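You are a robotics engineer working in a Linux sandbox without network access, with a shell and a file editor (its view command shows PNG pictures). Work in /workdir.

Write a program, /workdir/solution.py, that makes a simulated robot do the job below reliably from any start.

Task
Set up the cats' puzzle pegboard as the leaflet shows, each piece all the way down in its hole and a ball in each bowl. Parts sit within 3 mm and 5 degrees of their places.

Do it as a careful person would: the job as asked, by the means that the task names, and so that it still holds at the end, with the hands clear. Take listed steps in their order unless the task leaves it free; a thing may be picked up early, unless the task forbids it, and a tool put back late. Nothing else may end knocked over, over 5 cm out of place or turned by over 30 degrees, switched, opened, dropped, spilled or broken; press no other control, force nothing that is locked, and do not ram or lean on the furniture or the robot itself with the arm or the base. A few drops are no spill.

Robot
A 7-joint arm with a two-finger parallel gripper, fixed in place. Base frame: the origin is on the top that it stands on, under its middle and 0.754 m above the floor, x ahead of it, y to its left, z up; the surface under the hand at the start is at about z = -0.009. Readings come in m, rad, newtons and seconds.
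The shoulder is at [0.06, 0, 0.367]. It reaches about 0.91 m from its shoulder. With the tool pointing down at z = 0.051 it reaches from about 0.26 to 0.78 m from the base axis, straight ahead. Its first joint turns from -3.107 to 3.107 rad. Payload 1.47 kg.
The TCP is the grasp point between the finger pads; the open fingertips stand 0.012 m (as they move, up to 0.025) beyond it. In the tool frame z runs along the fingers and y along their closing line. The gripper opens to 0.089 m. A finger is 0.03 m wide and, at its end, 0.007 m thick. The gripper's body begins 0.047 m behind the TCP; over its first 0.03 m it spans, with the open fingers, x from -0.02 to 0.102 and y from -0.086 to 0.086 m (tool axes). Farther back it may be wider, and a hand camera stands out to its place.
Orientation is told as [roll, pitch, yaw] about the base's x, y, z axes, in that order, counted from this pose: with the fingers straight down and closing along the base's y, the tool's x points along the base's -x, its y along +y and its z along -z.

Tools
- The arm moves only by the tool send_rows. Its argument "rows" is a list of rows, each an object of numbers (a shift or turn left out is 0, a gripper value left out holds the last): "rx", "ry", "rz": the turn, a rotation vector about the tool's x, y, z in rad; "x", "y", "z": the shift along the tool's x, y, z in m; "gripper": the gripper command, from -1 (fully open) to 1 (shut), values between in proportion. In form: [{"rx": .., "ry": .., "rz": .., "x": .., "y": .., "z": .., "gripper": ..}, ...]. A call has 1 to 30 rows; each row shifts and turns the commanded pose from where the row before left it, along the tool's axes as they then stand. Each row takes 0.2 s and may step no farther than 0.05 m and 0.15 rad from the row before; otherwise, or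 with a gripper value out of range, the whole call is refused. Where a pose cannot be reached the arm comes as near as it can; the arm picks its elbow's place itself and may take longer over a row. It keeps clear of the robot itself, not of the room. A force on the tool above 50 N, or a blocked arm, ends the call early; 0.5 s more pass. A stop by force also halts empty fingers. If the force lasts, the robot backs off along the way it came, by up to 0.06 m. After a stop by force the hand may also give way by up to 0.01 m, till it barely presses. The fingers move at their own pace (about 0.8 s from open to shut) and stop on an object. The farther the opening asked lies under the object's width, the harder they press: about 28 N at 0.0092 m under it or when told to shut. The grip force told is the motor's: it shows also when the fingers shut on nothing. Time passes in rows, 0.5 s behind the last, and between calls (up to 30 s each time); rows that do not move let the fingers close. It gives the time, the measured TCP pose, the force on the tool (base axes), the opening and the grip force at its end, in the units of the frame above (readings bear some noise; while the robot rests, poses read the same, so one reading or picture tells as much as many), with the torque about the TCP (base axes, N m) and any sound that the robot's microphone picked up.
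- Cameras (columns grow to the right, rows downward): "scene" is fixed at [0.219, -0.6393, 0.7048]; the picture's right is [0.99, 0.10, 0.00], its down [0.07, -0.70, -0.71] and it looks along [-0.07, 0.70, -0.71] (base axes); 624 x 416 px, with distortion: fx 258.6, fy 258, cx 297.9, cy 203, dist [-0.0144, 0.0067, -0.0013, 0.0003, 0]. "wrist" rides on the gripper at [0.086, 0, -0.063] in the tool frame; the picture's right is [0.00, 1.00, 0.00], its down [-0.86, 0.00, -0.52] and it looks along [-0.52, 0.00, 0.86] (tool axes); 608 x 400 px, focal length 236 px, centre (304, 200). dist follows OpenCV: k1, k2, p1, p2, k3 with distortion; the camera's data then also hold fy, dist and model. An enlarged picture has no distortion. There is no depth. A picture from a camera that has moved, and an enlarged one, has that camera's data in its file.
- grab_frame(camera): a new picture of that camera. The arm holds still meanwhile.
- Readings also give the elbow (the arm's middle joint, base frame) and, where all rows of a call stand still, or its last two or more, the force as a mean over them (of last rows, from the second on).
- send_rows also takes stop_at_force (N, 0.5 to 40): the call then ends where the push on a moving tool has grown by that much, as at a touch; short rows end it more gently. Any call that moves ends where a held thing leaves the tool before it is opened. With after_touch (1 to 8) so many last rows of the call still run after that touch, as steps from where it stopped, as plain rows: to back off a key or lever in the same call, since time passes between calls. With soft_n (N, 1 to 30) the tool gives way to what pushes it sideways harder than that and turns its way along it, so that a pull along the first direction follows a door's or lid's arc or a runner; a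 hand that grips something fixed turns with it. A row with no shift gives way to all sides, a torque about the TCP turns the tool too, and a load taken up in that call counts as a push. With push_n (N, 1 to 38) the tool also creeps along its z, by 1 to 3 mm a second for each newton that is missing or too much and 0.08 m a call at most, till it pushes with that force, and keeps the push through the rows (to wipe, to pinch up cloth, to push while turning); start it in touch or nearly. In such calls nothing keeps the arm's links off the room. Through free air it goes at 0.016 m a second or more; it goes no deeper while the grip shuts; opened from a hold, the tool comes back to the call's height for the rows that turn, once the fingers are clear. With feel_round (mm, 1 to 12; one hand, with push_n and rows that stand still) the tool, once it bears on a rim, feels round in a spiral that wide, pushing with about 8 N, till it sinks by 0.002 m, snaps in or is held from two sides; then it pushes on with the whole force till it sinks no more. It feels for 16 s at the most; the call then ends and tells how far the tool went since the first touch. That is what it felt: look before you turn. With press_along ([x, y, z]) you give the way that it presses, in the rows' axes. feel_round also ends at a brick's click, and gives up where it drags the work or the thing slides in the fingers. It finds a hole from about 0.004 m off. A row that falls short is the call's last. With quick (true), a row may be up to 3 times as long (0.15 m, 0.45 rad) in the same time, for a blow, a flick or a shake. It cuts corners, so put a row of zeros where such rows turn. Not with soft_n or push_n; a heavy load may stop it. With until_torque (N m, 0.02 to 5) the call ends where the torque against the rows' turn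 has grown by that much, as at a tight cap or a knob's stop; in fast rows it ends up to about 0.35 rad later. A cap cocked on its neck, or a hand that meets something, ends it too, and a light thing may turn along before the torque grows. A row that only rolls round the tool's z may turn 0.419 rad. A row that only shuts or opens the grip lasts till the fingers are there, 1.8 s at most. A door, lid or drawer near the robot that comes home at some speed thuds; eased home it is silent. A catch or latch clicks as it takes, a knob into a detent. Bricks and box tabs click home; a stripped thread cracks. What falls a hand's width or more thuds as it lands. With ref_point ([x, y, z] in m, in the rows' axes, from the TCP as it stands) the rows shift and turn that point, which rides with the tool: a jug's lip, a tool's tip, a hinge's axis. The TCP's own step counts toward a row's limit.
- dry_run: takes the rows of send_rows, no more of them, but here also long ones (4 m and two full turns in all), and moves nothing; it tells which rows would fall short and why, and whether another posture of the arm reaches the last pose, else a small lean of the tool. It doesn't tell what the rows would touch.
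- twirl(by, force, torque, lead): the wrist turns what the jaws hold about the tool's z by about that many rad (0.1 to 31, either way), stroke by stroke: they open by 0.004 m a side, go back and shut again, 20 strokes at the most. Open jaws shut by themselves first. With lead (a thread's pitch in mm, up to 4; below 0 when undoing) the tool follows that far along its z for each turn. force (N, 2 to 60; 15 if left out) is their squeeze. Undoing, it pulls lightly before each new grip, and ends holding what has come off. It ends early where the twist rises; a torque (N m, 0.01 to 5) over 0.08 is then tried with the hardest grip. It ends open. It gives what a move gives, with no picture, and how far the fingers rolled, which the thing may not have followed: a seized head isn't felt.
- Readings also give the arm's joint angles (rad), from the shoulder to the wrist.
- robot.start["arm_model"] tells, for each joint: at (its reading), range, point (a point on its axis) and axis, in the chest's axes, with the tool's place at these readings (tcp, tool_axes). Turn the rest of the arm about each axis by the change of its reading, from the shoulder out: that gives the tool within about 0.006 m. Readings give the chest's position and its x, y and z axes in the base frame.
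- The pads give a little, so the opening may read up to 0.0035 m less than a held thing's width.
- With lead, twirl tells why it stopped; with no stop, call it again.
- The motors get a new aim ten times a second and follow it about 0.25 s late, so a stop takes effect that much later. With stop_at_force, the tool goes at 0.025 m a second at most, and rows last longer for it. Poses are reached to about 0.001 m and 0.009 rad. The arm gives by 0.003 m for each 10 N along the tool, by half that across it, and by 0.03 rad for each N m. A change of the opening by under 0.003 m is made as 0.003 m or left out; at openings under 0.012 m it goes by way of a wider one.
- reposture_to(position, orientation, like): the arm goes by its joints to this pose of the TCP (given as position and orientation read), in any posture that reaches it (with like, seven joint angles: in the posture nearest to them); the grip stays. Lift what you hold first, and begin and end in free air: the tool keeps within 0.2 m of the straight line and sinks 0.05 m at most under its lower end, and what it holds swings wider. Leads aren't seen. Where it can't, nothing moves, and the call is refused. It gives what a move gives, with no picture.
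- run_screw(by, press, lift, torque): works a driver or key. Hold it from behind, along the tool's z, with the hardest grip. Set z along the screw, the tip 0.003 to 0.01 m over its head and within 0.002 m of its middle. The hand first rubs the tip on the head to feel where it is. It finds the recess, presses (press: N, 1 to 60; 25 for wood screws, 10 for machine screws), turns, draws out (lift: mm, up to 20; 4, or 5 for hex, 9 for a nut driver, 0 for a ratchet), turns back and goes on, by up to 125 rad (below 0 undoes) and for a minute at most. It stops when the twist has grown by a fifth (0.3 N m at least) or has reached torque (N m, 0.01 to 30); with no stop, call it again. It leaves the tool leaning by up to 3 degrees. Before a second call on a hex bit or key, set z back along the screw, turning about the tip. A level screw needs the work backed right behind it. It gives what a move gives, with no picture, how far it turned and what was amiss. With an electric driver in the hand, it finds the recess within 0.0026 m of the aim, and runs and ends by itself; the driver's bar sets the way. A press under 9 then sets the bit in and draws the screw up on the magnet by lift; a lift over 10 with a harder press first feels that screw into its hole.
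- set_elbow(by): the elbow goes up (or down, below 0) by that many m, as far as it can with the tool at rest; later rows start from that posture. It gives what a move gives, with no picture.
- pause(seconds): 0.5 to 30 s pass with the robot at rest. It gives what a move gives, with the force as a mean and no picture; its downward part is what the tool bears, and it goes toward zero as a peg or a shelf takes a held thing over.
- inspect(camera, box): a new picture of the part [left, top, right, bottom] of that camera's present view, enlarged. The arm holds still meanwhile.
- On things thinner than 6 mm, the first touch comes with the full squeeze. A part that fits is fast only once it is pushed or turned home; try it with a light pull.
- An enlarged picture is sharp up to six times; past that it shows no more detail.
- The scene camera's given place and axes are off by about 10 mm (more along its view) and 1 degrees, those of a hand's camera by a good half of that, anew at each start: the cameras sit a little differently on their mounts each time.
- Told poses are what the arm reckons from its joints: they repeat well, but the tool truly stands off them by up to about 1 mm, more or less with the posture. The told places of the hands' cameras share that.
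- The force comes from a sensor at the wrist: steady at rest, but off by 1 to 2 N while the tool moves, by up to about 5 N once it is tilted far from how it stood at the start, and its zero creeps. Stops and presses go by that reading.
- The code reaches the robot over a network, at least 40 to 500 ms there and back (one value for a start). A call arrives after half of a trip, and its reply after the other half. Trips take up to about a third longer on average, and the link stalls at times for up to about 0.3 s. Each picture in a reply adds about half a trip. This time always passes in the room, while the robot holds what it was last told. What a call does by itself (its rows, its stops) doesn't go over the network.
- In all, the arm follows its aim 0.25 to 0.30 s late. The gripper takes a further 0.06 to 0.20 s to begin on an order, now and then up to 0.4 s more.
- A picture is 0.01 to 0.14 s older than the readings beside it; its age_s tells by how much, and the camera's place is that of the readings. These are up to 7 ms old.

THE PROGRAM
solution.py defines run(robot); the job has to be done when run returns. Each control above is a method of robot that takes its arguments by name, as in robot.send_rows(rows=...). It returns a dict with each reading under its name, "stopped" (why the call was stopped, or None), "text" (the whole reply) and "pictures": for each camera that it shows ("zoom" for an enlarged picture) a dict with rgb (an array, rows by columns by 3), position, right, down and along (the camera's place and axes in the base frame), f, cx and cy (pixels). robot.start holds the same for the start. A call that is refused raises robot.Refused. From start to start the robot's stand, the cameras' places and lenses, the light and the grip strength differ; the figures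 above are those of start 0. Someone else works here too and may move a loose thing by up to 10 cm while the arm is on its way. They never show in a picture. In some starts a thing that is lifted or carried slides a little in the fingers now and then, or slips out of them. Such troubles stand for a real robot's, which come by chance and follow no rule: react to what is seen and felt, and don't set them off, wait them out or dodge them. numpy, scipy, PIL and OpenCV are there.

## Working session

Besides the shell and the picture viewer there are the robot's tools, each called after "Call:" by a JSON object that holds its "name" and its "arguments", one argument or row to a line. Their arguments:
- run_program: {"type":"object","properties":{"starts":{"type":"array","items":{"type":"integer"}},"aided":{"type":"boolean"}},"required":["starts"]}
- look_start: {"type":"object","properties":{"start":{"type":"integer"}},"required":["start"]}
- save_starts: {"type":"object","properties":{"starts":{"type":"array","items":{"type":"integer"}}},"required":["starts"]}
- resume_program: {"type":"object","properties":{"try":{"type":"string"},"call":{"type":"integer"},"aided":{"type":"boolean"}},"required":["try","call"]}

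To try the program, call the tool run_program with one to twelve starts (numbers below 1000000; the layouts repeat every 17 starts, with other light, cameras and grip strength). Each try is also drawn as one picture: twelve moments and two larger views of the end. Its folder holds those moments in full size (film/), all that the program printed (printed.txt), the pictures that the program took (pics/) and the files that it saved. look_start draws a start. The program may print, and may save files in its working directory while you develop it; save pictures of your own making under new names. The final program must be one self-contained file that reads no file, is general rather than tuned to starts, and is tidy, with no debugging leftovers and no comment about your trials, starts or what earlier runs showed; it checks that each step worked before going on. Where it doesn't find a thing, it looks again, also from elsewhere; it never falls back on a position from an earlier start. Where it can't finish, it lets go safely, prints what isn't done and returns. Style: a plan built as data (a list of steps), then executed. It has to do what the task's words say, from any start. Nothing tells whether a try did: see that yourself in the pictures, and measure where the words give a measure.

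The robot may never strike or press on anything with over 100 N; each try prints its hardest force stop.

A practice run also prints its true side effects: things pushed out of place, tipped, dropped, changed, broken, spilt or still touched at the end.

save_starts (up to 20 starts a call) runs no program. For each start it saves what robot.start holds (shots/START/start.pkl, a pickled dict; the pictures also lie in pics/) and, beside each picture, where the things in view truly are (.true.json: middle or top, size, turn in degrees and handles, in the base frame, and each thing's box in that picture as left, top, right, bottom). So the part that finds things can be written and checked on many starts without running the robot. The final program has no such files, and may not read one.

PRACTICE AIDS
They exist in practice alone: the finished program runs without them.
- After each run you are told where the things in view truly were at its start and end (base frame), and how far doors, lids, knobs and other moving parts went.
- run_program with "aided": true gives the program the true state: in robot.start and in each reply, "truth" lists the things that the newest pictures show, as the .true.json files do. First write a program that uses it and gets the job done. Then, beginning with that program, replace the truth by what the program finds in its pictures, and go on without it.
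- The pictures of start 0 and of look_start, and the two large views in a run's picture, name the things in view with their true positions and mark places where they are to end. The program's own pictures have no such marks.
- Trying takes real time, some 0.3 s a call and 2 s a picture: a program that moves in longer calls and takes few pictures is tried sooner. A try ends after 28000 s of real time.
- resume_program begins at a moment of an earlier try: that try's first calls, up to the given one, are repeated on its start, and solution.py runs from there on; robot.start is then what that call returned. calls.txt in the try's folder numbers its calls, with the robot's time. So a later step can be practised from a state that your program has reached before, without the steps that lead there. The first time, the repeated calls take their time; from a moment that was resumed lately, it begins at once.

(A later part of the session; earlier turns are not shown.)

```bash
cd /workdir && cat src/60_job.py
```

```text
# ---------------------------------------------------------------- looking around

class Lookout:
    """Moves the hand through free air and keeps the world up to date from its camera."""

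    def __init__(self, robot):
        self.robot = robot
        self.arm = Arm(robot)
        self.world = None
        self.correction = np.zeros(6)
        self.white = None
        self.stock = Counter()

    def view(self):
        picture = self.robot.grab_frame(camera="wrist")["pictures"]["wrist"]
        return View(picture, self.correction, self.arm.pose, self.arm.gap, self.white)

    def zoom(self, view, pixels, border):
        """An enlarged picture of the part of the present view that holds these pixels."""
        size = np.array(view.shape[::-1])
        low, high = np.clip((pixels.min(axis=0) - border, pixels.max(axis=0) + border), 0, size)
        extent = size * max(((high - low) / size).max(), 0.2)
        corner = np.clip((low + high - extent) / 2, 0, size - extent)
        reply = self.robot.inspect(camera="wrist", box=np.r_[corner, corner + extent].round().astype(int).tolist())
        return View(reply["pictures"]["zoom"], self.correction, self.arm.pose, self.arm.gap, self.white)

    def can_follow(self, way, gap=None):
        if self.arm.can_follow(way, gap):
            return True
        self.arm.raise_elbow()
        return self.arm.can_follow(way, gap)

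    def travel(self, pose):
        """Takes the empty hand to a pose by a free way; tells whether it got there."""
        way = route(self.world, self.arm.goal, pose, hand_points(round(self.arm.gap / MM)))
        return way is not None and self.can_follow(way) and self.arm.follow(way)

    def look(self, target, distance, direction=-Z, spin=0.0):
        """A picture of a point from about this distance and direction, or None where the arm gets none."""
        for pose in itertools.islice(viewpoints(self.world, target, distance, direction, spin), 12):
            if self.travel(pose):
                if self.arm.gap < FULL_OPENING - 0.005:
                    self.arm.grip(FULL_OPENING)
                return self.view()
        dbg("no view", target, distance)  #DBG
        return None

    def rise(self, bearing):
        """Brings the hand high above the table, with the wrist untwisted."""
        self.arm.follow([shifted(self.arm.goal, max(0.40 - self.arm.goal[2, 3], 0) * Z)])
        return any(self.arm.unwind(from_polar(bearing, radius, 0.38)) for radius in (0.33, 0.40, 0.47))

    def locate_board(self):
        """Finds the board with the hand camera, beginning where the scene camera shows it."""
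        hint, _ = find_board(View(self.robot.start["pictures"]["scene"]), ROUGH_LEVEL)
        targets = [from_polar(bearing, radius, ROUGH_LEVEL) for radius in (0.3, 0.5) for bearing in (0, -0.8, 0.8, -1.6, 1.6)]
        for target in targets if hint is None else [hint] + targets:
            self.world = World(frame(target[:3, 3]))
            self.rise(bearing_of(target[:3, 3]))
            for spin in (0.0, 0.7, -0.7):
                view = self.look(self.world.board[:3, 3], 0.38, spin=spin)
                board, holes = (None, 0) if view is None else find_board(view, ROUGH_LEVEL)
                if board is None:
                    break
                self.world.board = board
                if holes > len(HOLES) - ROWS:
                    self.white = board_colour(view, board) / CREAM
                    return
        raise Setback("the pegboard was not found")

    def read_leaflet(self):
        """Looks round the board for the leaflet; gives the places that its plan view shows."""
        for spin, side in itertools.product((0.0, 0.8, -0.8), (0, 0.6, -0.6, 1.6, -1.6, np.pi)):
            outward = self.world.board[:3, :3] @ turn(side * Z) @ Y
            view = self.look(self.world.board[:3, 3] + 0.27 * outward + 0.04 * Z, 0.4, unit(0.45 * outward - Z), spin)
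            for pixel in [] if view is None else likely_drawings(view):
                near = self.zoom(view, pixel[None], (130, 85))
                for rough in itertools.islice(board_drawings(near), 3):
                    close = self.zoom(view, view.project(near.on_level(rough, self.world.mat)), 10)
                    for corners in board_drawings(close):
                        places = read_drawing(close, corners)
                        if places:
                            self.world.leaflet = drawing_pose(close, corners)
                            dbg("leaflet", (inverse(self.world.board) @ self.world.leaflet)[:3, 2:].T.round(3).tolist(), len(places))  #DBG
                            self.stock = Counter(place.kind for place in places)
                            return places
        raise Setback("the leaflet could not be read")

    def survey(self):
        """Calibrates the hand camera on the board's holes and notes the pieces beside the board."""
        world = self.world
        bearing = bearing_of(world.board[:3, 3])
        views = []
        for distance, spin, slant in ((0.26, -0.8, 0.3), (0.24, -1.9, 0.45), (0.2, -1.5, 0), (0.2, 0, 0.45), (0.2, 1.5, 0), (0.24, 1.9, 0.45)):
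            view = self.look(world.board[:3, 3], distance, turn((bearing + spin) * Z) @ turn(slant * Y) @ -Z, spin)
            if view is not None:
                views.append(view)
                world.board, self.correction = calibrate(views, world.board, self.correction)
        if len(views) < 3:
            raise Setback("the pegboard could not be seen from enough sides")
        beside = [view for side in (-1, 1) if (view := self.look(apply(world.board, 0.27 * side * X), 0.28))]
        world.board, self.correction = calibrate(views + beside, world.board, self.correction)
        for view in beside:
            self.take_in(view)

    def missing(self):
        return self.stock - Counter(piece.kind for piece in self.world.pieces)

    def take_in(self, view, carried=None):
        """Forgets the pieces that a picture shows to be gone, and notes those that it shows anew."""
        world = self.world
        for piece in list(world.pieces):
            coloured, shown = cover(view, piece.kind, piece.pose, world.without(piece).solids())
            if piece is not carried and shown > 0.6 and coloured < 0.35:
                dbg("gone", piece.kind.name, piece.pose[:3, 3].round(3), coloured, shown)  #DBG
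                world.pieces.remove(piece)
        for kind in self.missing():
            while self.missing()[kind] and (piece := find_piece(view, kind, world)):
                world.pieces.append(piece)
                if piece.is_upright and world.ground_under(piece.middle) == world.mat:
                    world.collars += [Piece(COLLAR, piece.pose @ frame(x * X)) for x in kind.pegs]

    def search(self, first=None):
        """Looks over the board and all round it until no piece is missing."""
        spots = apply(self.world.board, [(0.27, 0, 0), (0, 0, 0), (-0.27, 0, 0)])
        spots = sorted(spots, key=lambda spot: norm(spot - self.arm.pose[:3, 3]))
        spots += list(apply(self.world.board, box((0.4, 0, -0.4), (-0.22, 0.12), [0])))
        for spot in spots if first is None else [first, first] + spots:
            if self.missing():
                view = self.look(spot, 0.26, spin=-np.copysign(0.7, polar(self.arm.pose)[5]))
                if view is not None:
                    self.take_in(view)

    def measure(self, piece, view):
        """Refits a resting piece in a close view; tells whether it is still about where it was."""
        others = self.world.without(piece).solids()
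        slack = (0.005, 0.005, 0, 0, 0, 0.1 * (piece.kind.is_long or not piece.is_upright))
        pose = fit_outline([view], piece.kind, piece.pose, slack, others, reach=0.005)
        sure = quality(view, piece.kind, pose, others)
        distance, angle = apart(pose, piece.pose)
        dbg("measure", piece.kind.name, round(sure, 2), ((pose - piece.pose)[:2, 3] / MM).round(1), round(angle, 3))  #DBG
        if sure > 0.45:
            piece.pose = pose
        elif piece in self.world.pieces:
            self.world.pieces.remove(piece)
        return sure > 0.45 and distance < 0.005 and angle < 0.08


# ---------------------------------------------------------------- handling the pieces

HOVER, POISE = 0.014, 0.003
# Where a peg is tried, relative to where the pictures put its hole.
PROBES = [np.zeros(3)] * 3 + [r * turn(k * np.pi / 3 * Z) @ X for r in (0.0014, 0.0027) for k in (0, 3, 1, 4, 2, 5)]


class Handler:
    """Takes a piece to a seat."""

    def __init__(self, lookout):
        self.lookout, self.arm = lookout, lookout.arm
        self.piece = self.grasp = self.held = None

    @property
    def world(self):
        return self.lookout.world

    def choose(self, pieces, seat):
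        """The easiest transfer that the arm confirms it can make, or None."""
        refused = []
        for _ in range(25):
            transfer = best_transfer(self.world, pieces, seat, refused)
            if transfer is None:
                break
            pick, drop = transfer.pick, transfer.drop
            there = route(self.world, self.arm.goal, pick.above, hand_points(round(pick.opening / MM)))
            across = carrying_way(self.world, transfer)
            if there is None or not self.lookout.can_follow(there + [pick.tool], pick.opening):
                refused.append(pick.tool)
            elif across is None or not self.lookout.can_follow(there + [pick.tool] + across + [drop.tool], drop.opening):
                refused.append(drop.tool)
            else:
                dbg("transfer", transfer.piece.kind.name, "cost", np.round([transfer.grasp.cost, pick.cost, drop.cost], 2), "pick", polar(pick.tool).round(2), "drop", polar(drop.tool).round(2))  #DBG
                return transfer
            dbg("refused", there is None, across is None)  #DBG
        return None

    def pick(self, transfer):
        piece, stand = transfer.piece, transfer.pick
        on_piece = inverse(piece.pose) @ stand.tool
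        if self.arm.gap > stand.opening:
            self.arm.grip(stand.opening)
        if not self.lookout.travel(stand.above):
            raise Setback("the hand did not get above it")
        if abs(self.arm.gap - stand.opening) > 0.0015:
            self.arm.grip(stand.opening)
        view = self.lookout.view()
        if not self.lookout.measure(piece, view):
            raise Setback("it is not where it was seen")
        self.lookout.take_in(view, piece)
        if self.lookout.missing():
            dbg("missing", self.lookout.missing())  #DBG
        tool = piece.pose @ on_piece
        if not self.arm.follow([shifted(stand.above, (tool - stand.tool)[:3, 3]), tool], step=0.005, stop_at_force=7):
            raise Setback("the fingers met something on their way to it")
        self.arm.settle(tool, tolerance=0.0008)
        self.arm.grip(transfer.grasp.width - 0.012)
        dbg("gripped", self.arm.gap, round(transfer.grasp.width, 4), self.arm.reading["finger_force"], self.arm.force, (apply(inverse(self.arm.pose), tool[:3, 3]) / MM).round(1))  #DBG
        self.piece, self.grasp = piece, transfer.grasp
        off = inverse(self.arm.pose) @ tool
        self.held = frame(off[:3, 3] * (1, 0, 1), turn(turn_vector(off[:3, :3]) * Y)) @ inverse(self.grasp.tool)
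        self.check_hold()

    def check_hold(self):
        self.piece.pose = self.arm.pose @ self.held
        if abs(self.arm.gap - self.grasp.width) > 0.0055:
            raise Setback("it is not in the fingers")

    def move(self, poses, **options):
        """Moves with the piece; tells whether the last pose was reached."""
        reached = self.arm.follow(poses, **options)
        self.check_hold()
        return reached

    def carry(self, transfer):
        way = carrying_way(self.world, transfer)
        lifted = shifted(self.arm.goal, (PEG_LENGTH + 0.004) * Z)
        if way is None or not (self.move([lifted], step=0.004) and self.move(way, step=0.025, swing=0.11)):
            raise Setback("it could not be carried over")

    def sight(self, seat, touching=False):
        """Measures the piece in the fingers and the holes around it; gives the seat as seen from here."""
        kind, tool = self.piece.kind, self.arm.pose
        view = self.lookout.view()
        board = board_as_seen(view, self.world.board)
        close = self.lookout.zoom(view, view.project(apply(self.piece.pose, kind.corners)), 25)
        expected = tool @ self.held
        if touching:
            expected = shifted(expected, (board[2, 3] - expected[2, 3]) * Z)
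        twist = 0.1 if kind is RIB else 0.01 * kind.is_long
        firm = fit_outline([close], kind, expected, (0.002, 0.001, 0.0001, 0.003, 0.004, twist), about=expected, reach=0.004)
        loose = fit_outline([close], kind, expected, (0.005, 0.001, 0.0001 if touching else 0.005, 0.003, 0.2, twist),
                            about=expected, reach=0.01)
        distance, angle = apart(firm, loose)
        matches = [agreement(close, kind, pose)[0] for pose in (firm, loose)]
        slid = (distance > 0.002 or angle > 0.05) and matches[1] > matches[0] - 0.03
        dbg("sight board", (((board @ inverse(self.world.board) @ seat) - seat)[:3, 3] / MM).round(1), *[f"| {((inverse(tool @ self.held) @ p)[:3, 3] / MM).round(1)} {np.degrees(turn_vector((inverse(expected) @ p)[:3, :3])).round(1)} {m:.2f}" for p, m in zip((firm, loose), matches)], "SLID" * bool(slid))  #DBG
        if max(matches) > 0.3:
            self.held = inverse(tool) @ (loose if slid else firm)
        self.check_hold()
        return board @ inverse(self.world.board) @ seat

    def aim(self, seat):
        """The tool pose that stands the held piece on its seat with the least turning."""
        now = self.arm.pose @ self.held
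        if self.piece.kind.is_long:
            rotation = min(alike_poses(self.piece.kind, seat), key=lambda pose: apart(pose, now)[1])[:3, :3]
        else:
            rotation = turn(turn_between(now[:3, 2], Z)) @ now[:3, :3]
        return frame(seat[:3, 3], rotation) @ inverse(self.held)

    def insert(self, seat):
        """Eases the peg down. Where it meets the rim, looks again and tries anew, then a little to the sides."""
        seen = self.sight(seat)
        for attempt, probe in enumerate(PROBES):
            home = self.aim(seen)
            home = shifted(home, (home @ self.held)[:3, :3] @ probe)
            short = release_pose(self.piece.kind, frame(), replace(self.grasp, tool=inverse(self.held)))[2, 3]
            poised = shifted(home, (PEG_LENGTH + POISE) * Z)
            self.move([poised], step=0.005, stop_at_force=6)
            self.arm.settle(poised, self.held[:3, 3])
            dbg("poised", ((self.arm.pose @ self.held - poised @ self.held)[:3, 3] / MM).round(1), np.degrees(turn_vector(self.arm.pose[:3, :3] @ poised[:3, :3].T)).round(1))  #DBG
            left = PEG_LENGTH + POISE - short
            for force in (4, 9, 16):
                self.move([shifted(self.arm.goal, -(left + force * 0.0004 * (short == 0)) * Z)], step=MM, stop_at_force=force)
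                left = self.piece.pose[2, 3] - seen[2, 3] - short
                dbg("pushed", force, "left", round(left / MM, 1), "short", round(short / MM, 1), ((self.piece.pose - seen)[:2, 3] / MM).round(1), self.arm.force)  #DBG
                if left < 0.0012:
                    return
                if left + short > PEG_LENGTH - 0.003:
                    break
            else:
                return
            if attempt < 2 or attempt % 4 == 0:
                seen = self.sight(seat, touching=True)
            self.move([shifted(self.arm.goal, (POISE + MM) * Z)], step=0.004)
        raise Setback("its peg did not find the hole")

    def lower_ball(self, transfer):
        self.move([transfer.drop.tool], step=0.003, stop_at_force=4)
        if apart(self.arm.pose, transfer.drop.tool)[0] > 0.008:
            raise Setback("it did not get down to its bowl")

    def let_go(self, opening=None):
        """Opens a little and draws the hand away."""
        self.arm.grip(self.arm.gap + 0.008 if opening is None else opening)
        points = hand_points(round(self.arm.gap / MM))
        above = way_out(self.world, self.arm.goal, points, [self.piece])
        self.piece = self.grasp = self.held = None
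        self.arm.follow([self.arm.goal @ frame(-0.07 * Z) if above is None else above], step=0.012)

    def set_down(self):
        """Lowers whatever the fingers hold until it rests, and lets go."""
        if self.piece is not None and self.arm.gap > self.grasp.width - 0.009:
            height = apply(self.arm.pose, hand_points(round(self.arm.gap / MM)))[:, 2].min() - self.world.mat
            self.arm.follow([shifted(self.arm.goal, -height * Z)], step=0.003, stop_at_force=4)
        if self.piece in self.world.pieces:
            self.world.pieces.remove(self.piece)
        self.let_go(None if self.grasp is None else max(self.arm.gap, self.grasp.width) + 0.008)

    def bring(self, transfer, seat):
        self.pick(transfer)
        self.carry(transfer)
        if transfer.piece.kind is BALL:
            self.lower_ball(transfer)
        else:
            self.insert(seat)
        self.let_go(transfer.drop.opening)
        transfer.piece.pose = seat


# ---------------------------------------------------------------- the job

@dataclass
class Step:
    title: str
    places: list


def build_plan(places):
    """The leaflet's steps in their order, each with the places that it fills."""
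    stages = [("tunnel and ribs", (TUNNEL, RIB)), ("cones", (TALL_CONE, SHORT_CONE)),
              ("toadstool and bowls", (TOADSTOOL, BOWL)), ("balls", (BALL,))]
    return [Step(title, [place for kind in kinds for place in places if place.kind is kind]) for title, kinds in stages]


class Job:
    def __init__(self, robot):
        self.lookout = Lookout(robot)
        self.handler = Handler(self.lookout)
        self.places = []

    @property
    def world(self):
        return self.lookout.world

    def prepare(self):
        self.lookout.locate_board()
        self.places = self.lookout.read_leaflet()
        self.lookout.survey()

    def occupant(self, place):
        """The piece that sits in a place, or None."""
        seat = self.world.board @ place.pose
        for piece in self.world.pieces:
            off = inverse(seat) @ piece.pose
            if piece.kind is place.kind is BALL and norm(off[:3, 3]) < 0.012:
                return piece
            if (piece.kind is place.kind and norm(off[:3, 3]) < 0.003 and piece.is_upright
                    and (not piece.kind.is_long or abs(off[0, 0]) > 0.99)):
                return piece
        return None

    def loose(self, kind):
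        placed = [self.occupant(place) for place in self.places]
        return [piece for piece in self.world.pieces if piece.kind is kind and piece not in placed]

    def check(self, piece, place):
        """Looks whether a piece sits all the way down in its place, and notes where it is if not."""
        view = self.lookout.view()
        others = self.world.without(piece).solids()
        seat = board_as_seen(view, self.world.board) @ place.pose
        slack = (0.004, 0.004, 0.001, 0, 0, 0) if piece.kind is BALL else (0.0001, 0.0001, 0.005, 0, 0, 0)
        pose = fit_outline([view], piece.kind, seat, slack, others)
        sure = quality(view, piece.kind, pose, others)
        dbg("check", str(place), ((pose - seat)[:3, 3] / MM).round(1), round(sure, 2), np.round(cover(view, piece.kind, pose, others), 2))  #DBG
        self.lookout.take_in(view)

    def fill(self, place):
        """One attempt to get a piece into its place."""
        self.lookout.search()
        if self.occupant(place):
            return
        pieces, seat = self.loose(place.kind), self.world.board @ place.pose
        if not pieces:
            raise Setback("no such piece was found")
        transfer = self.handler.choose(pieces, seat)
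        if transfer is None:
            raise Setback("no grasp reaches both a piece and its place")
        try:
            self.handler.bring(transfer, seat)
        except Setback:
            transfer.piece.failures += 1
            self.handler.set_down()
            raise
        self.check(transfer.piece, place)

    def carry_out(self, step):
        for _ in range(2):
            for place in step.places:
                if not self.occupant(place):
                    try:
                        self.fill(place)
                    except Setback as setback:
                        print(f"{place}: {setback}")


def run(robot):
    job = Job(robot)
    try:
        job.prepare()
        for step in build_plan(job.places):
            job.carry_out(step)
        job.lookout.look(job.world.board[:3, 3], 0.3)
    except Setback as setback:
        print(f"Stopped: {setback}")
    print("Not done:", [str(place) for place in job.places if not job.occupant(place)])
```

```bash
cd /workdir && cat src/30_board.py src/40_pieces.py
```

```text
# ---------------------------------------------------------------- pictures

class View:
    """A picture with its camera. The correction is the camera's true place relative to the told one."""

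    def __init__(self, picture, correction=np.zeros(6), tool=None, gap=None, white=None):
        self.rgb = np.ascontiguousarray(picture["rgb"])
        self.f = picture["f"]
        self.centre = np.array([picture["cx"], picture["cy"]]) - 0.5
        if np.any(picture.get("dist", 0)):
            lens = np.array([[self.f, 0, self.centre[0]], [0, picture["fy"], self.centre[1]], [0, 0, 1]])
            self.rgb = cv2.undistort(self.rgb, lens, np.array(picture["dist"], float), None, self.matrix)
        axes = np.column_stack([picture[name] for name in ("right", "down", "along")])
        self.told = frame(picture["position"], Rotation.from_matrix(axes).as_matrix())
        self.pose = nudged(self.told, correction)
        self.shape = self.rgb.shape[:2]
        self.tool, self.gap, self.white = tool, gap, white
        self.tints = {}

    @property
    def matrix(self):
        return np.array([[self.f, 0, self.centre[0]], [0, self.f, self.centre[1]], [0, 0, 1]])

    def project(self, points, pose=None):
        pose = self.pose if pose is None else pose
        seen = (points - pose[:3, 3]) @ pose[:3, :3]
        return seen[..., :2] / np.maximum(seen[..., 2:], 0.005) * self.f + self.centre

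    def on_level(self, pixels, z):
        """Where the rays through these pixels come down to a height."""
        pixels = np.reshape(pixels, (-1, 2))
        rays = np.c_[(pixels - self.centre) / self.f, np.ones(len(pixels))] @ self.pose[:3, :3].T
        return self.pose[:3, 3] + rays * (z - self.pose[2, 3]) / np.minimum(rays[:, 2:], -1e-3)

    def contains(self, pixels, border=0):
        return np.all((pixels >= border) & (pixels <= np.array(self.shape[::-1]) - 1 - border), axis=-1)

    def colours_at(self, points):
        return sample(self.rgb.astype(np.float32), self.project(points))

    def scale_at(self, point):
        """Pixels per metre."""
        return self.f / max((point - self.pose[:3, 3]) @ self.pose[:3, 2], 0.02)

    @cached_property
    def hue_and_saturation(self):
        balanced = cv2.GaussianBlur((self.rgb / self.white).astype(np.float32), (0, 0), 0.8)
        hue, saturation, value = cv2.split(cv2.cvtColor(balanced, cv2.COLOR_RGB2HSV))
        return hue, saturation * value / (value + 0.02)

    def tint(self, colour):
        """How well each pixel suits a colour, from 0 to 1."""
        if colour not in self.tints:
            hue, saturation = self.hue_and_saturation
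            in_hue = 1 - abs((hue - colour.hue + 180) % 360 - 180) / colour.tolerance
            in_saturation = np.minimum(saturation - colour.palest, colour.deepest - saturation)
            self.tints[colour] = np.clip(0.5 + np.minimum(2 * in_hue, 8 * in_saturation), 0, 1)
        return self.tints[colour]

    def filled(self, colour):
        """The patches of a colour, with the glints and shadows inside them closed."""
        patches = cv2.morphologyEx(np.uint8(self.tint(colour) > 0.5), cv2.MORPH_CLOSE, disc(2))
        contours = cv2.findContours(patches, cv2.RETR_EXTERNAL, cv2.CHAIN_APPROX_SIMPLE)[0]
        return cv2.drawContours(patches, contours, -1, 1, -1).astype(np.float32)

    def mask(self, parts, pose=np.eye(4), grow=0):
        """The pixels that convex parts at this pose cover."""
        mask = np.zeros(self.shape, np.uint8)
        for part in parts:
            points = apply(pose, part)
            if ((points - self.pose[:3, 3]) @ self.pose[:3, 2]).max() > 0.01:
                hull = cv2.convexHull(np.clip(self.project(points), -8000, 8000).astype(np.float32))
                cv2.fillConvexPoly(mask, np.round(hull * 4).astype(np.int32), 1, shift=2)
        return grown(mask, grow)


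def sample(image, pixels):
    flat = np.clip(pixels, -9, 9999).reshape(-1, 2).T[::-1]
    layers = [map_coordinates(layer, flat, order=1, mode="nearest", output=np.float32)
              for layer in np.atleast_3d(image).transpose(2, 0, 1)]
    return np.stack(layers, axis=-1).reshape(pixels.shape[:-1] + image.shape[2:])


def disc(radius):
    return cv2.getStructuringElement(cv2.MORPH_ELLIPSE, (2 * int(radius) + 1,) * 2)


def grown(mask, radius):
    return cv2.dilate(mask.astype(np.uint8), disc(radius)) > 0


def dark_spots(rgb, radius):
    """Middles of dark spots on a bright ground, up to about this radius in pixels."""
    grey = cv2.GaussianBlur(rgb[..., 1].astype(np.float32), (0, 0), 0.6)
    ground = cv2.morphologyEx(grey, cv2.MORPH_CLOSE, disc(radius))
    dark = (grey < 0.72 * ground) & (ground > 0.45 * np.percentile(grey, 98))
    _, _, stats, middles = cv2.connectedComponentsWithStats(dark.astype(np.uint8))
    width, height, area = stats[1:, 2:].T
    return middles[1:][(area >= 3) & (np.maximum(width, height) < 3 * radius) & (area > 0.4 * width * height)]


# ---------------------------------------------------------------- the board

def find_board(view, level):
    """Looks for the grid of holes at about this height; gives the board's pose and the holes seen."""
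    spots = view.on_level(dark_spots(view.rgb, 2 + 0.009 * view.f / (view.pose[2, 3] - level)), level)[:, :2]
    spots = spots[norm(spots, axis=1) < 1.1]
    best, most = None, 0
    for spot in spots:
        offsets = spots - spot
        neighbours = offsets[abs(norm(offsets, axis=1) - PITCH) < 0.15 * PITCH]
        heading = np.exp(4j * np.arctan2(neighbours[:, 1], neighbours[:, 0])).sum()
        if abs(heading) < 2.7:
            continue
        cells = offsets @ turn(np.angle(heading) / 4 * Z)[:2, :2] / norm(neighbours, axis=1).mean()
        for extent in (2.5, 4.5, 7.5, 7.5):
            on_grid = (norm(cells - np.round(cells), axis=1) < 0.17) & (abs(cells).max(axis=1) < extent)
            terms = np.c_[offsets, np.ones(len(spots))]
            cells = terms @ np.linalg.lstsq(terms[on_grid], np.round(cells[on_grid]), rcond=None)[0]
        if on_grid.sum() <= most:
            continue
        for grid in (np.round(cells[on_grid]), np.round(cells[on_grid]) @ [[0, 1], [-1, 0]]):
            for corner in itertools.product(range(1 - COLUMNS, 1), range(1 - ROWS, 1)):
                inside = np.all((grid >= corner) & (grid < np.add(corner, (COLUMNS, ROWS))), axis=1)
                count = len(np.unique(grid[inside] @ (ROWS, 1)))
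                if count > most:
                    most, best = count, ((grid[inside] - corner - (3.5, 2)) * PITCH, spots[on_grid][inside])
    if most < 14:
        return None, 0
    model, seen = (points @ (1, 1j) for points in best)
    yaw = np.angle(np.sum((seen - seen.mean()) * np.conj(model - model.mean())))
    middle = seen.mean() - model.mean() * np.exp(1j * yaw)

    def purple(pose):
        band = box(np.linspace(-0.16, 0.16, 40), STRIPE_Y + np.linspace(-0.05, 0.01, 13), [0])
        _, green, blue = view.colours_at(apply(pose, band)).T / board_colour(view, pose)[:, None]
        return np.sum((blue > 1.35 * green) & (blue > 0.25))

    return max((frame((middle.real, middle.imag, level), turn(a * Z)) for a in (yaw, yaw + np.pi)), key=purple), most


def board_colour(view, board):
    points = apply(board, HOLES + (PITCH / 2, PITCH / 2, 0))
    return np.maximum(np.median(view.colours_at(points[view.contains(view.project(points))]), axis=0), 1)


def measure_holes(view, board, tolerance):
    """Finds the rims of open holes near where they should be; gives their numbers and middles in pixels."""
    light = cv2.GaussianBlur((view.rgb.astype(np.float32) / 255).mean(axis=2) ** 1.5, (0, 0), 0.6)
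    radius = min(60, 2 + 0.008 * view.f / (view.pose[2, 3] - board[2, 3]))
    spots = view.on_level(dark_spots(view.rgb, radius), board[2, 3])
    angles, radii = np.arange(32) * np.pi / 16, np.arange(0.0025, 0.008, 0.0001)
    spokes = np.c_[np.cos(angles), np.sin(angles), np.zeros(32)]
    numbers, pixels = [], []
    for number, hole in enumerate(apply(board, HOLES) if len(spots) else []):
        middle = spots[np.argmin(norm(spots - hole, axis=1))].copy()
        if norm(middle - hole) > tolerance:
            continue
        for _ in range(3):
            rays = view.project(middle + spokes[:, None] * radii[:, None])
            rise = np.maximum(np.diff(sample(light, rays), axis=1), 0)
            weight = np.maximum(rise - 0.5 * rise.max(axis=1, keepdims=True), 0) + 1e-9
            rim = weight @ (radii[1:] + radii[:-1]) / 2 / weight.sum(axis=1)
            circle = np.linalg.lstsq(spokes + Z, rim, rcond=None)[0]
            middle[:2] += circle[:2]
        if view.contains(rays).all() and np.std((spokes + Z) @ circle - rim) < 0.0003 and 0.004 < circle[2] < 0.006:
            numbers.append(number)
            pixels.append(view.project(middle))
    return np.array(numbers, int), np.reshape(pixels, (-1, 2))


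def calibrate(views, board, correction):
    """Fits the hand camera's place and the board's pose to the holes in several views."""
    def board_at(x):
        return frame(x[6:9], turn(x[9] * Z))

    def errors(x):
        misses = [view.project(apply(board_at(x), HOLES[numbers]), nudged(view.told, x)) - pixels
                  for view, (numbers, pixels) in zip(views, holes)]
        return np.r_[np.vstack(misses).ravel(), x[:3] / 0.01, x[3:6] / 0.02]

    x = np.r_[correction, board[:3, 3], np.arctan2(board[1, 0], board[0, 0])]
    for tolerance in (0.019, 0.004):
        for view in views:
            view.pose = nudged(view.told, x)
        holes = [measure_holes(view, board_at(x), tolerance) for view in views]
        x = least_squares(errors, x, x_scale=0.01, loss="soft_l1", f_scale=0.5).x
    for view in views:
        view.pose = nudged(view.told, x)
    dbg("calibrate", x.round(4), [len(n) for n, _ in holes], np.std(errors(x)).round(3))  #DBG
    return board_at(x), x[:6]


def board_as_seen(view, board):
    """The board's pose as it appears from this posture, which takes out the arm's own small errors."""
    numbers, pixels = measure_holes(view, board, 0.005)

    def errors(x):
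        misses = view.project(apply(nudged(board, x), HOLES[numbers])) - pixels
        return np.r_[misses.ravel() / 0.3, x / (0.001, 0.001, 0.0005, 0.002, 0.002, 0.004)]

    dbg("holes", len(numbers)) if len(numbers) < 5 else 0  #DBG
    return nudged(board, least_squares(errors, np.zeros(6), x_scale=0.001, loss="soft_l1").x) if len(numbers) > 2 else board


# ---------------------------------------------------------------- seeing the pieces

ANY_WAY = (0.01, 0.01, 0.01, 0.2, 0.2, 0.2)


def hidden(view, points, others):
    """Which points lie behind the fingers, the robot's stand or other pieces."""
    solids = [(np.eye(4), [faces(box(*zip(PLATE_LOW, PLATE_HIGH)))])]
    if view.tool is not None:
        solids.append((view.tool, finger_faces(round(view.gap / MM))))
    eye, middle = view.pose[:3, 3], points.mean(axis=0)
    spread = norm(points - middle, axis=1).max()
    solids += [(other.pose, other.kind.planes) for other in others
               if norm(np.cross(other.middle - eye, unit(middle - eye))) < other.kind.size + spread]
    behind = np.zeros(len(points), bool)
    for pose, parts in solids:
        start, ends = apply(inverse(pose), eye), apply(inverse(pose), points + 0.02 * (eye - points))
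        for planes in parts:
            behind |= pierced(planes, start, ends)
    return behind


def outline(view, parts, pose, spacing):
    """Points on the outline of convex parts (in their own frame), with the outward directions in the picture."""
    points, normals = [], []
    for part in parts:
        pixels = view.project(apply(pose, part))
        ring = cv2.convexHull(pixels.astype(np.float32), returnPoints=False).ravel()
        ring = np.r_[ring, ring[0]]
        sides = np.diff(pixels[ring], axis=0)
        along = np.r_[0, np.cumsum(norm(sides, axis=1))]
        marks = np.arange(spacing / 2, along[-1], spacing)
        sides = sides[np.searchsorted(along, marks) - 1]
        points.append(np.column_stack([np.interp(marks, along, axis) for axis in part[ring].T]))
        normals.append(sides[:, ::-1] * (1, -1) / norm(sides, axis=1, keepdims=True))
    points, normals = np.vstack(points), np.vstack(normals)
    beyond = view.project(apply(pose, points)) + 2 * normals
    outer = view.contains(beyond, 4) & (sample(view.mask(parts, pose).astype(np.float32), beyond) < 0.3)
    return points[outer], normals[outer]


def edge_offsets(view, kind, pixels, normals, reach):
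    """How far along each normal the piece's colour ends, and how clear that edge is."""
    steps = np.arange(-reach - 4, reach + 4.1, 0.5)
    lines = pixels[:, None] + steps[:, None] * normals[:, None]
    between = (steps[1:] + steps[:-1]) / 2
    fall = gaussian_filter1d(-np.diff(sample(view.tint(kind.colour), lines), axis=1), 3, axis=1) * 8
    best = np.argmax(fall * np.exp(-0.5 * (between / reach) ** 2) * (abs(between) <= reach), axis=1)
    change = norm(np.diff(gaussian_filter1d(sample(view.rgb, lines), 1, axis=1), axis=1), axis=2)
    change *= np.exp(-0.5 * ((between - between[best, None] - 0.8) / 2.2) ** 2)
    weight = np.maximum(change - 0.5 * change.max(axis=1, keepdims=True), 0) + 1e-9
    clear = np.clip(2 * fall[np.arange(len(best)), best] - 0.5, 0, 1) * np.clip(change.max(axis=1) / 8, 0.2, 1)
    return weight @ between / weight.sum(axis=1), clear


def fit_outline(views, kind, pose, slack, others=(), about=None, reach=0.008):
    """Moves a piece onto its outline in the views. Slack is its play along and round the axes of `about`."""
    about = frame(apply(pose, kind.middle)) if about is None else about
    slack = np.array(slack, float)

    def moved(x):
        return nudged(about, x * slack) @ inverse(about) @ pose

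    def errors(x):
        return np.concatenate([np.sum((view.project(apply(moved(x), points)) - aims) * normals, axis=1)
                               for view, points, aims, normals, _ in edges])

    x = np.zeros(6)
    for search in np.geomspace(reach, 0.001, 6):
        edges = []
        for view in views:
            scale = view.scale_at(apply(moved(x), kind.middle))
            points, normals = outline(view, kind.painted, moved(x), max(1.5, 0.0012 * scale))
            if len(points):
                placed = apply(moved(x), points)
                pixels = view.project(placed)
                offsets, clear = edge_offsets(view, kind, pixels, normals, max(2.5, search * scale))
                edges.append((view, points, pixels + offsets[:, None] * normals, normals / scale,
                              clear * ~hidden(view, placed, others)))
        for _ in range(3 if edges else 0):
            miss = errors(x)
            slope = np.column_stack([(errors(x + 1e-3 * step) - miss) / 1e-3 for step in np.eye(6)])
            weight = np.concatenate([edge[4] for edge in edges]) / (1 + (2.5 * miss / search) ** 2) / search ** 2
            x -= np.linalg.solve(slope.T * weight @ slope + np.eye(6), slope.T @ (weight * miss) + x)
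    return moved(x)


def agreement(view, kind, pose, others=()):
    """The share of a piece's visible outline that the picture confirms, and the share that is visible."""
    scale = view.scale_at(apply(pose, kind.middle))
    points, normals = outline(view, kind.painted, pose, max(1.5, 0.0012 * scale))
    if len(points) < 8:
        return 0.0, 0.0
    points = apply(pose, points)
    shown = ~hidden(view, points, others)
    offsets, clear = edge_offsets(view, kind, view.project(points), normals, max(3, 0.003 * scale))
    confirmed = shown & (clear > 0.15) & (abs(offsets) < max(1.5, 0.0015 * scale))
    return confirmed.sum() / max(shown.sum(), 8), shown.mean() * view.contains(view.project(apply(pose, kind.points))).mean()


def cover(view, kind, pose, others=()):
    """The share of a piece's visible body that has its colour, and the share that is visible."""
    points = apply(pose, kind.core)
    pixels = view.project(points)
    shown = view.contains(pixels) & ~hidden(view, points, others)
    return sample(view.filled(kind.colour), pixels[shown]).sum() / max(shown.sum(), 1), shown.mean()


def best_overlap(view, kind, evidence, pixel, poses):
    """Slides a piece, lying in each of these poses, over the evidence near a pixel; gives the best poses first."""
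    found = []
    for pose in poses:
        middle = apply(pose, kind.middle)
        aim = view.on_level(pixel, middle[2])[0]
        mask = view.mask(kind.painted, shifted(pose, aim - middle))
        x, y, width, height = cv2.boundingRect(mask.astype(np.uint8))
        if width * height > 12:
            rim = int(kind.size * view.scale_at(aim)) + 2
            around = np.pad(evidence, rim)[y:y + height + 2 * rim, x:x + width + 2 * rim]
            scores = cv2.matchTemplate(around, np.float32(mask[y:y + height, x:x + width]), cv2.TM_CCORR)
            _, score, _, corner = cv2.minMaxLoc(scores)
            found.append((score, shifted(pose, view.on_level(pixel + corner - rim, middle[2])[0] - middle)))
    return [pose for _, pose in sorted(found, key=lambda each: -each[0])]


def quality(view, kind, pose, others):
    """How sure it is that such a piece lies there, from 0 to 1."""
    match, shown = agreement(view, kind, pose, others)
    return match * min(1, cover(view, kind, pose, others)[0] / 0.8) * min(1, shown / 0.6)


def explain_patch(view, kind, world, evidence, pixel):
    """The pose that best explains a patch of a piece's colour, with its quality. Standing is tried first."""
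    ground = world.ground_under(view.on_level(pixel, world.mat + 0.03)[0])
    on_board, others = ground > world.mat, world.solids()
    standing = frame(Z * (BALL_RADIUS + MM * (not on_board) if kind is BALL else -PEG_LENGTH * on_board))
    fits = [(0.0, standing)]
    for rests, yaws in (([standing], 36 if kind.is_long else 1), (kind.rests if kind.pegs else [], 24)):
        if max(fit[0] for fit in fits) < 0.7:
            poses = [frame(ground * Z, turn(2 * np.pi * k / yaws * Z)) @ rest for rest in rests for k in range(yaws)]
            for pose in best_overlap(view, kind, evidence, pixel, poses)[:4]:
                pose = fit_outline([view], kind, pose, (0.01, 0.01, 0, 0, 0, 0.2 * (yaws > 1)), others)
                fits.append((quality(view, kind, pose, others), pose))
    best = max(fits, key=lambda fit: fit[0])
    if 0.2 < best[0] < 0.65:
        pose = fit_outline([view], kind, best[1], ANY_WAY, others)
        fits.append((0.8 * quality(view, kind, pose, others), pose))
    return max(fits, key=lambda fit: fit[0])


def find_piece(view, kind, world):
    """A piece of this kind that the picture shows and the world does not hold yet, or None."""
    evidence = 2 * view.filled(kind.colour) - 1
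    for other in world.pieces:
        covered = view.mask(other.kind.painted, other.pose, grow=2 if other.kind is kind else 0)
        evidence[covered] = 0 if other.kind is kind else np.maximum(evidence[covered], -0.3)
    evidence[view.mask(finger_parts(view.gap), view.tool, grow=2)] = 0
    _, _, stats, middles = cv2.connectedComponentsWithStats(np.uint8(evidence > 0))
    patches = []
    for area, pixel in zip(stats[1:, 4], middles[1:]):
        spot = view.on_level(pixel, world.mat + 0.02)[0]
        if 0.15 < area / (kind.size * view.scale_at(spot)) ** 2 < 12 and world.is_open_table(spot, view.pose[:3, 3]):
            patches.append(pixel)
    best = (0.6, None)
    for pixel in sorted(patches, key=lambda pixel: norm(pixel - view.centre))[:6]:
        if best[0] < 0.8:
            best = max(best, explain_patch(view, kind, world, evidence, pixel), key=lambda fit: fit[0])
    if best[1] is not None: dbg("found", kind.name, round(best[0], 2), (inverse(world.board) @ best[1])[:3, 3].round(4), best[1][2, :3].round(2))  #DBG
    return None if best[1] is None else Piece(kind, best[1])
```

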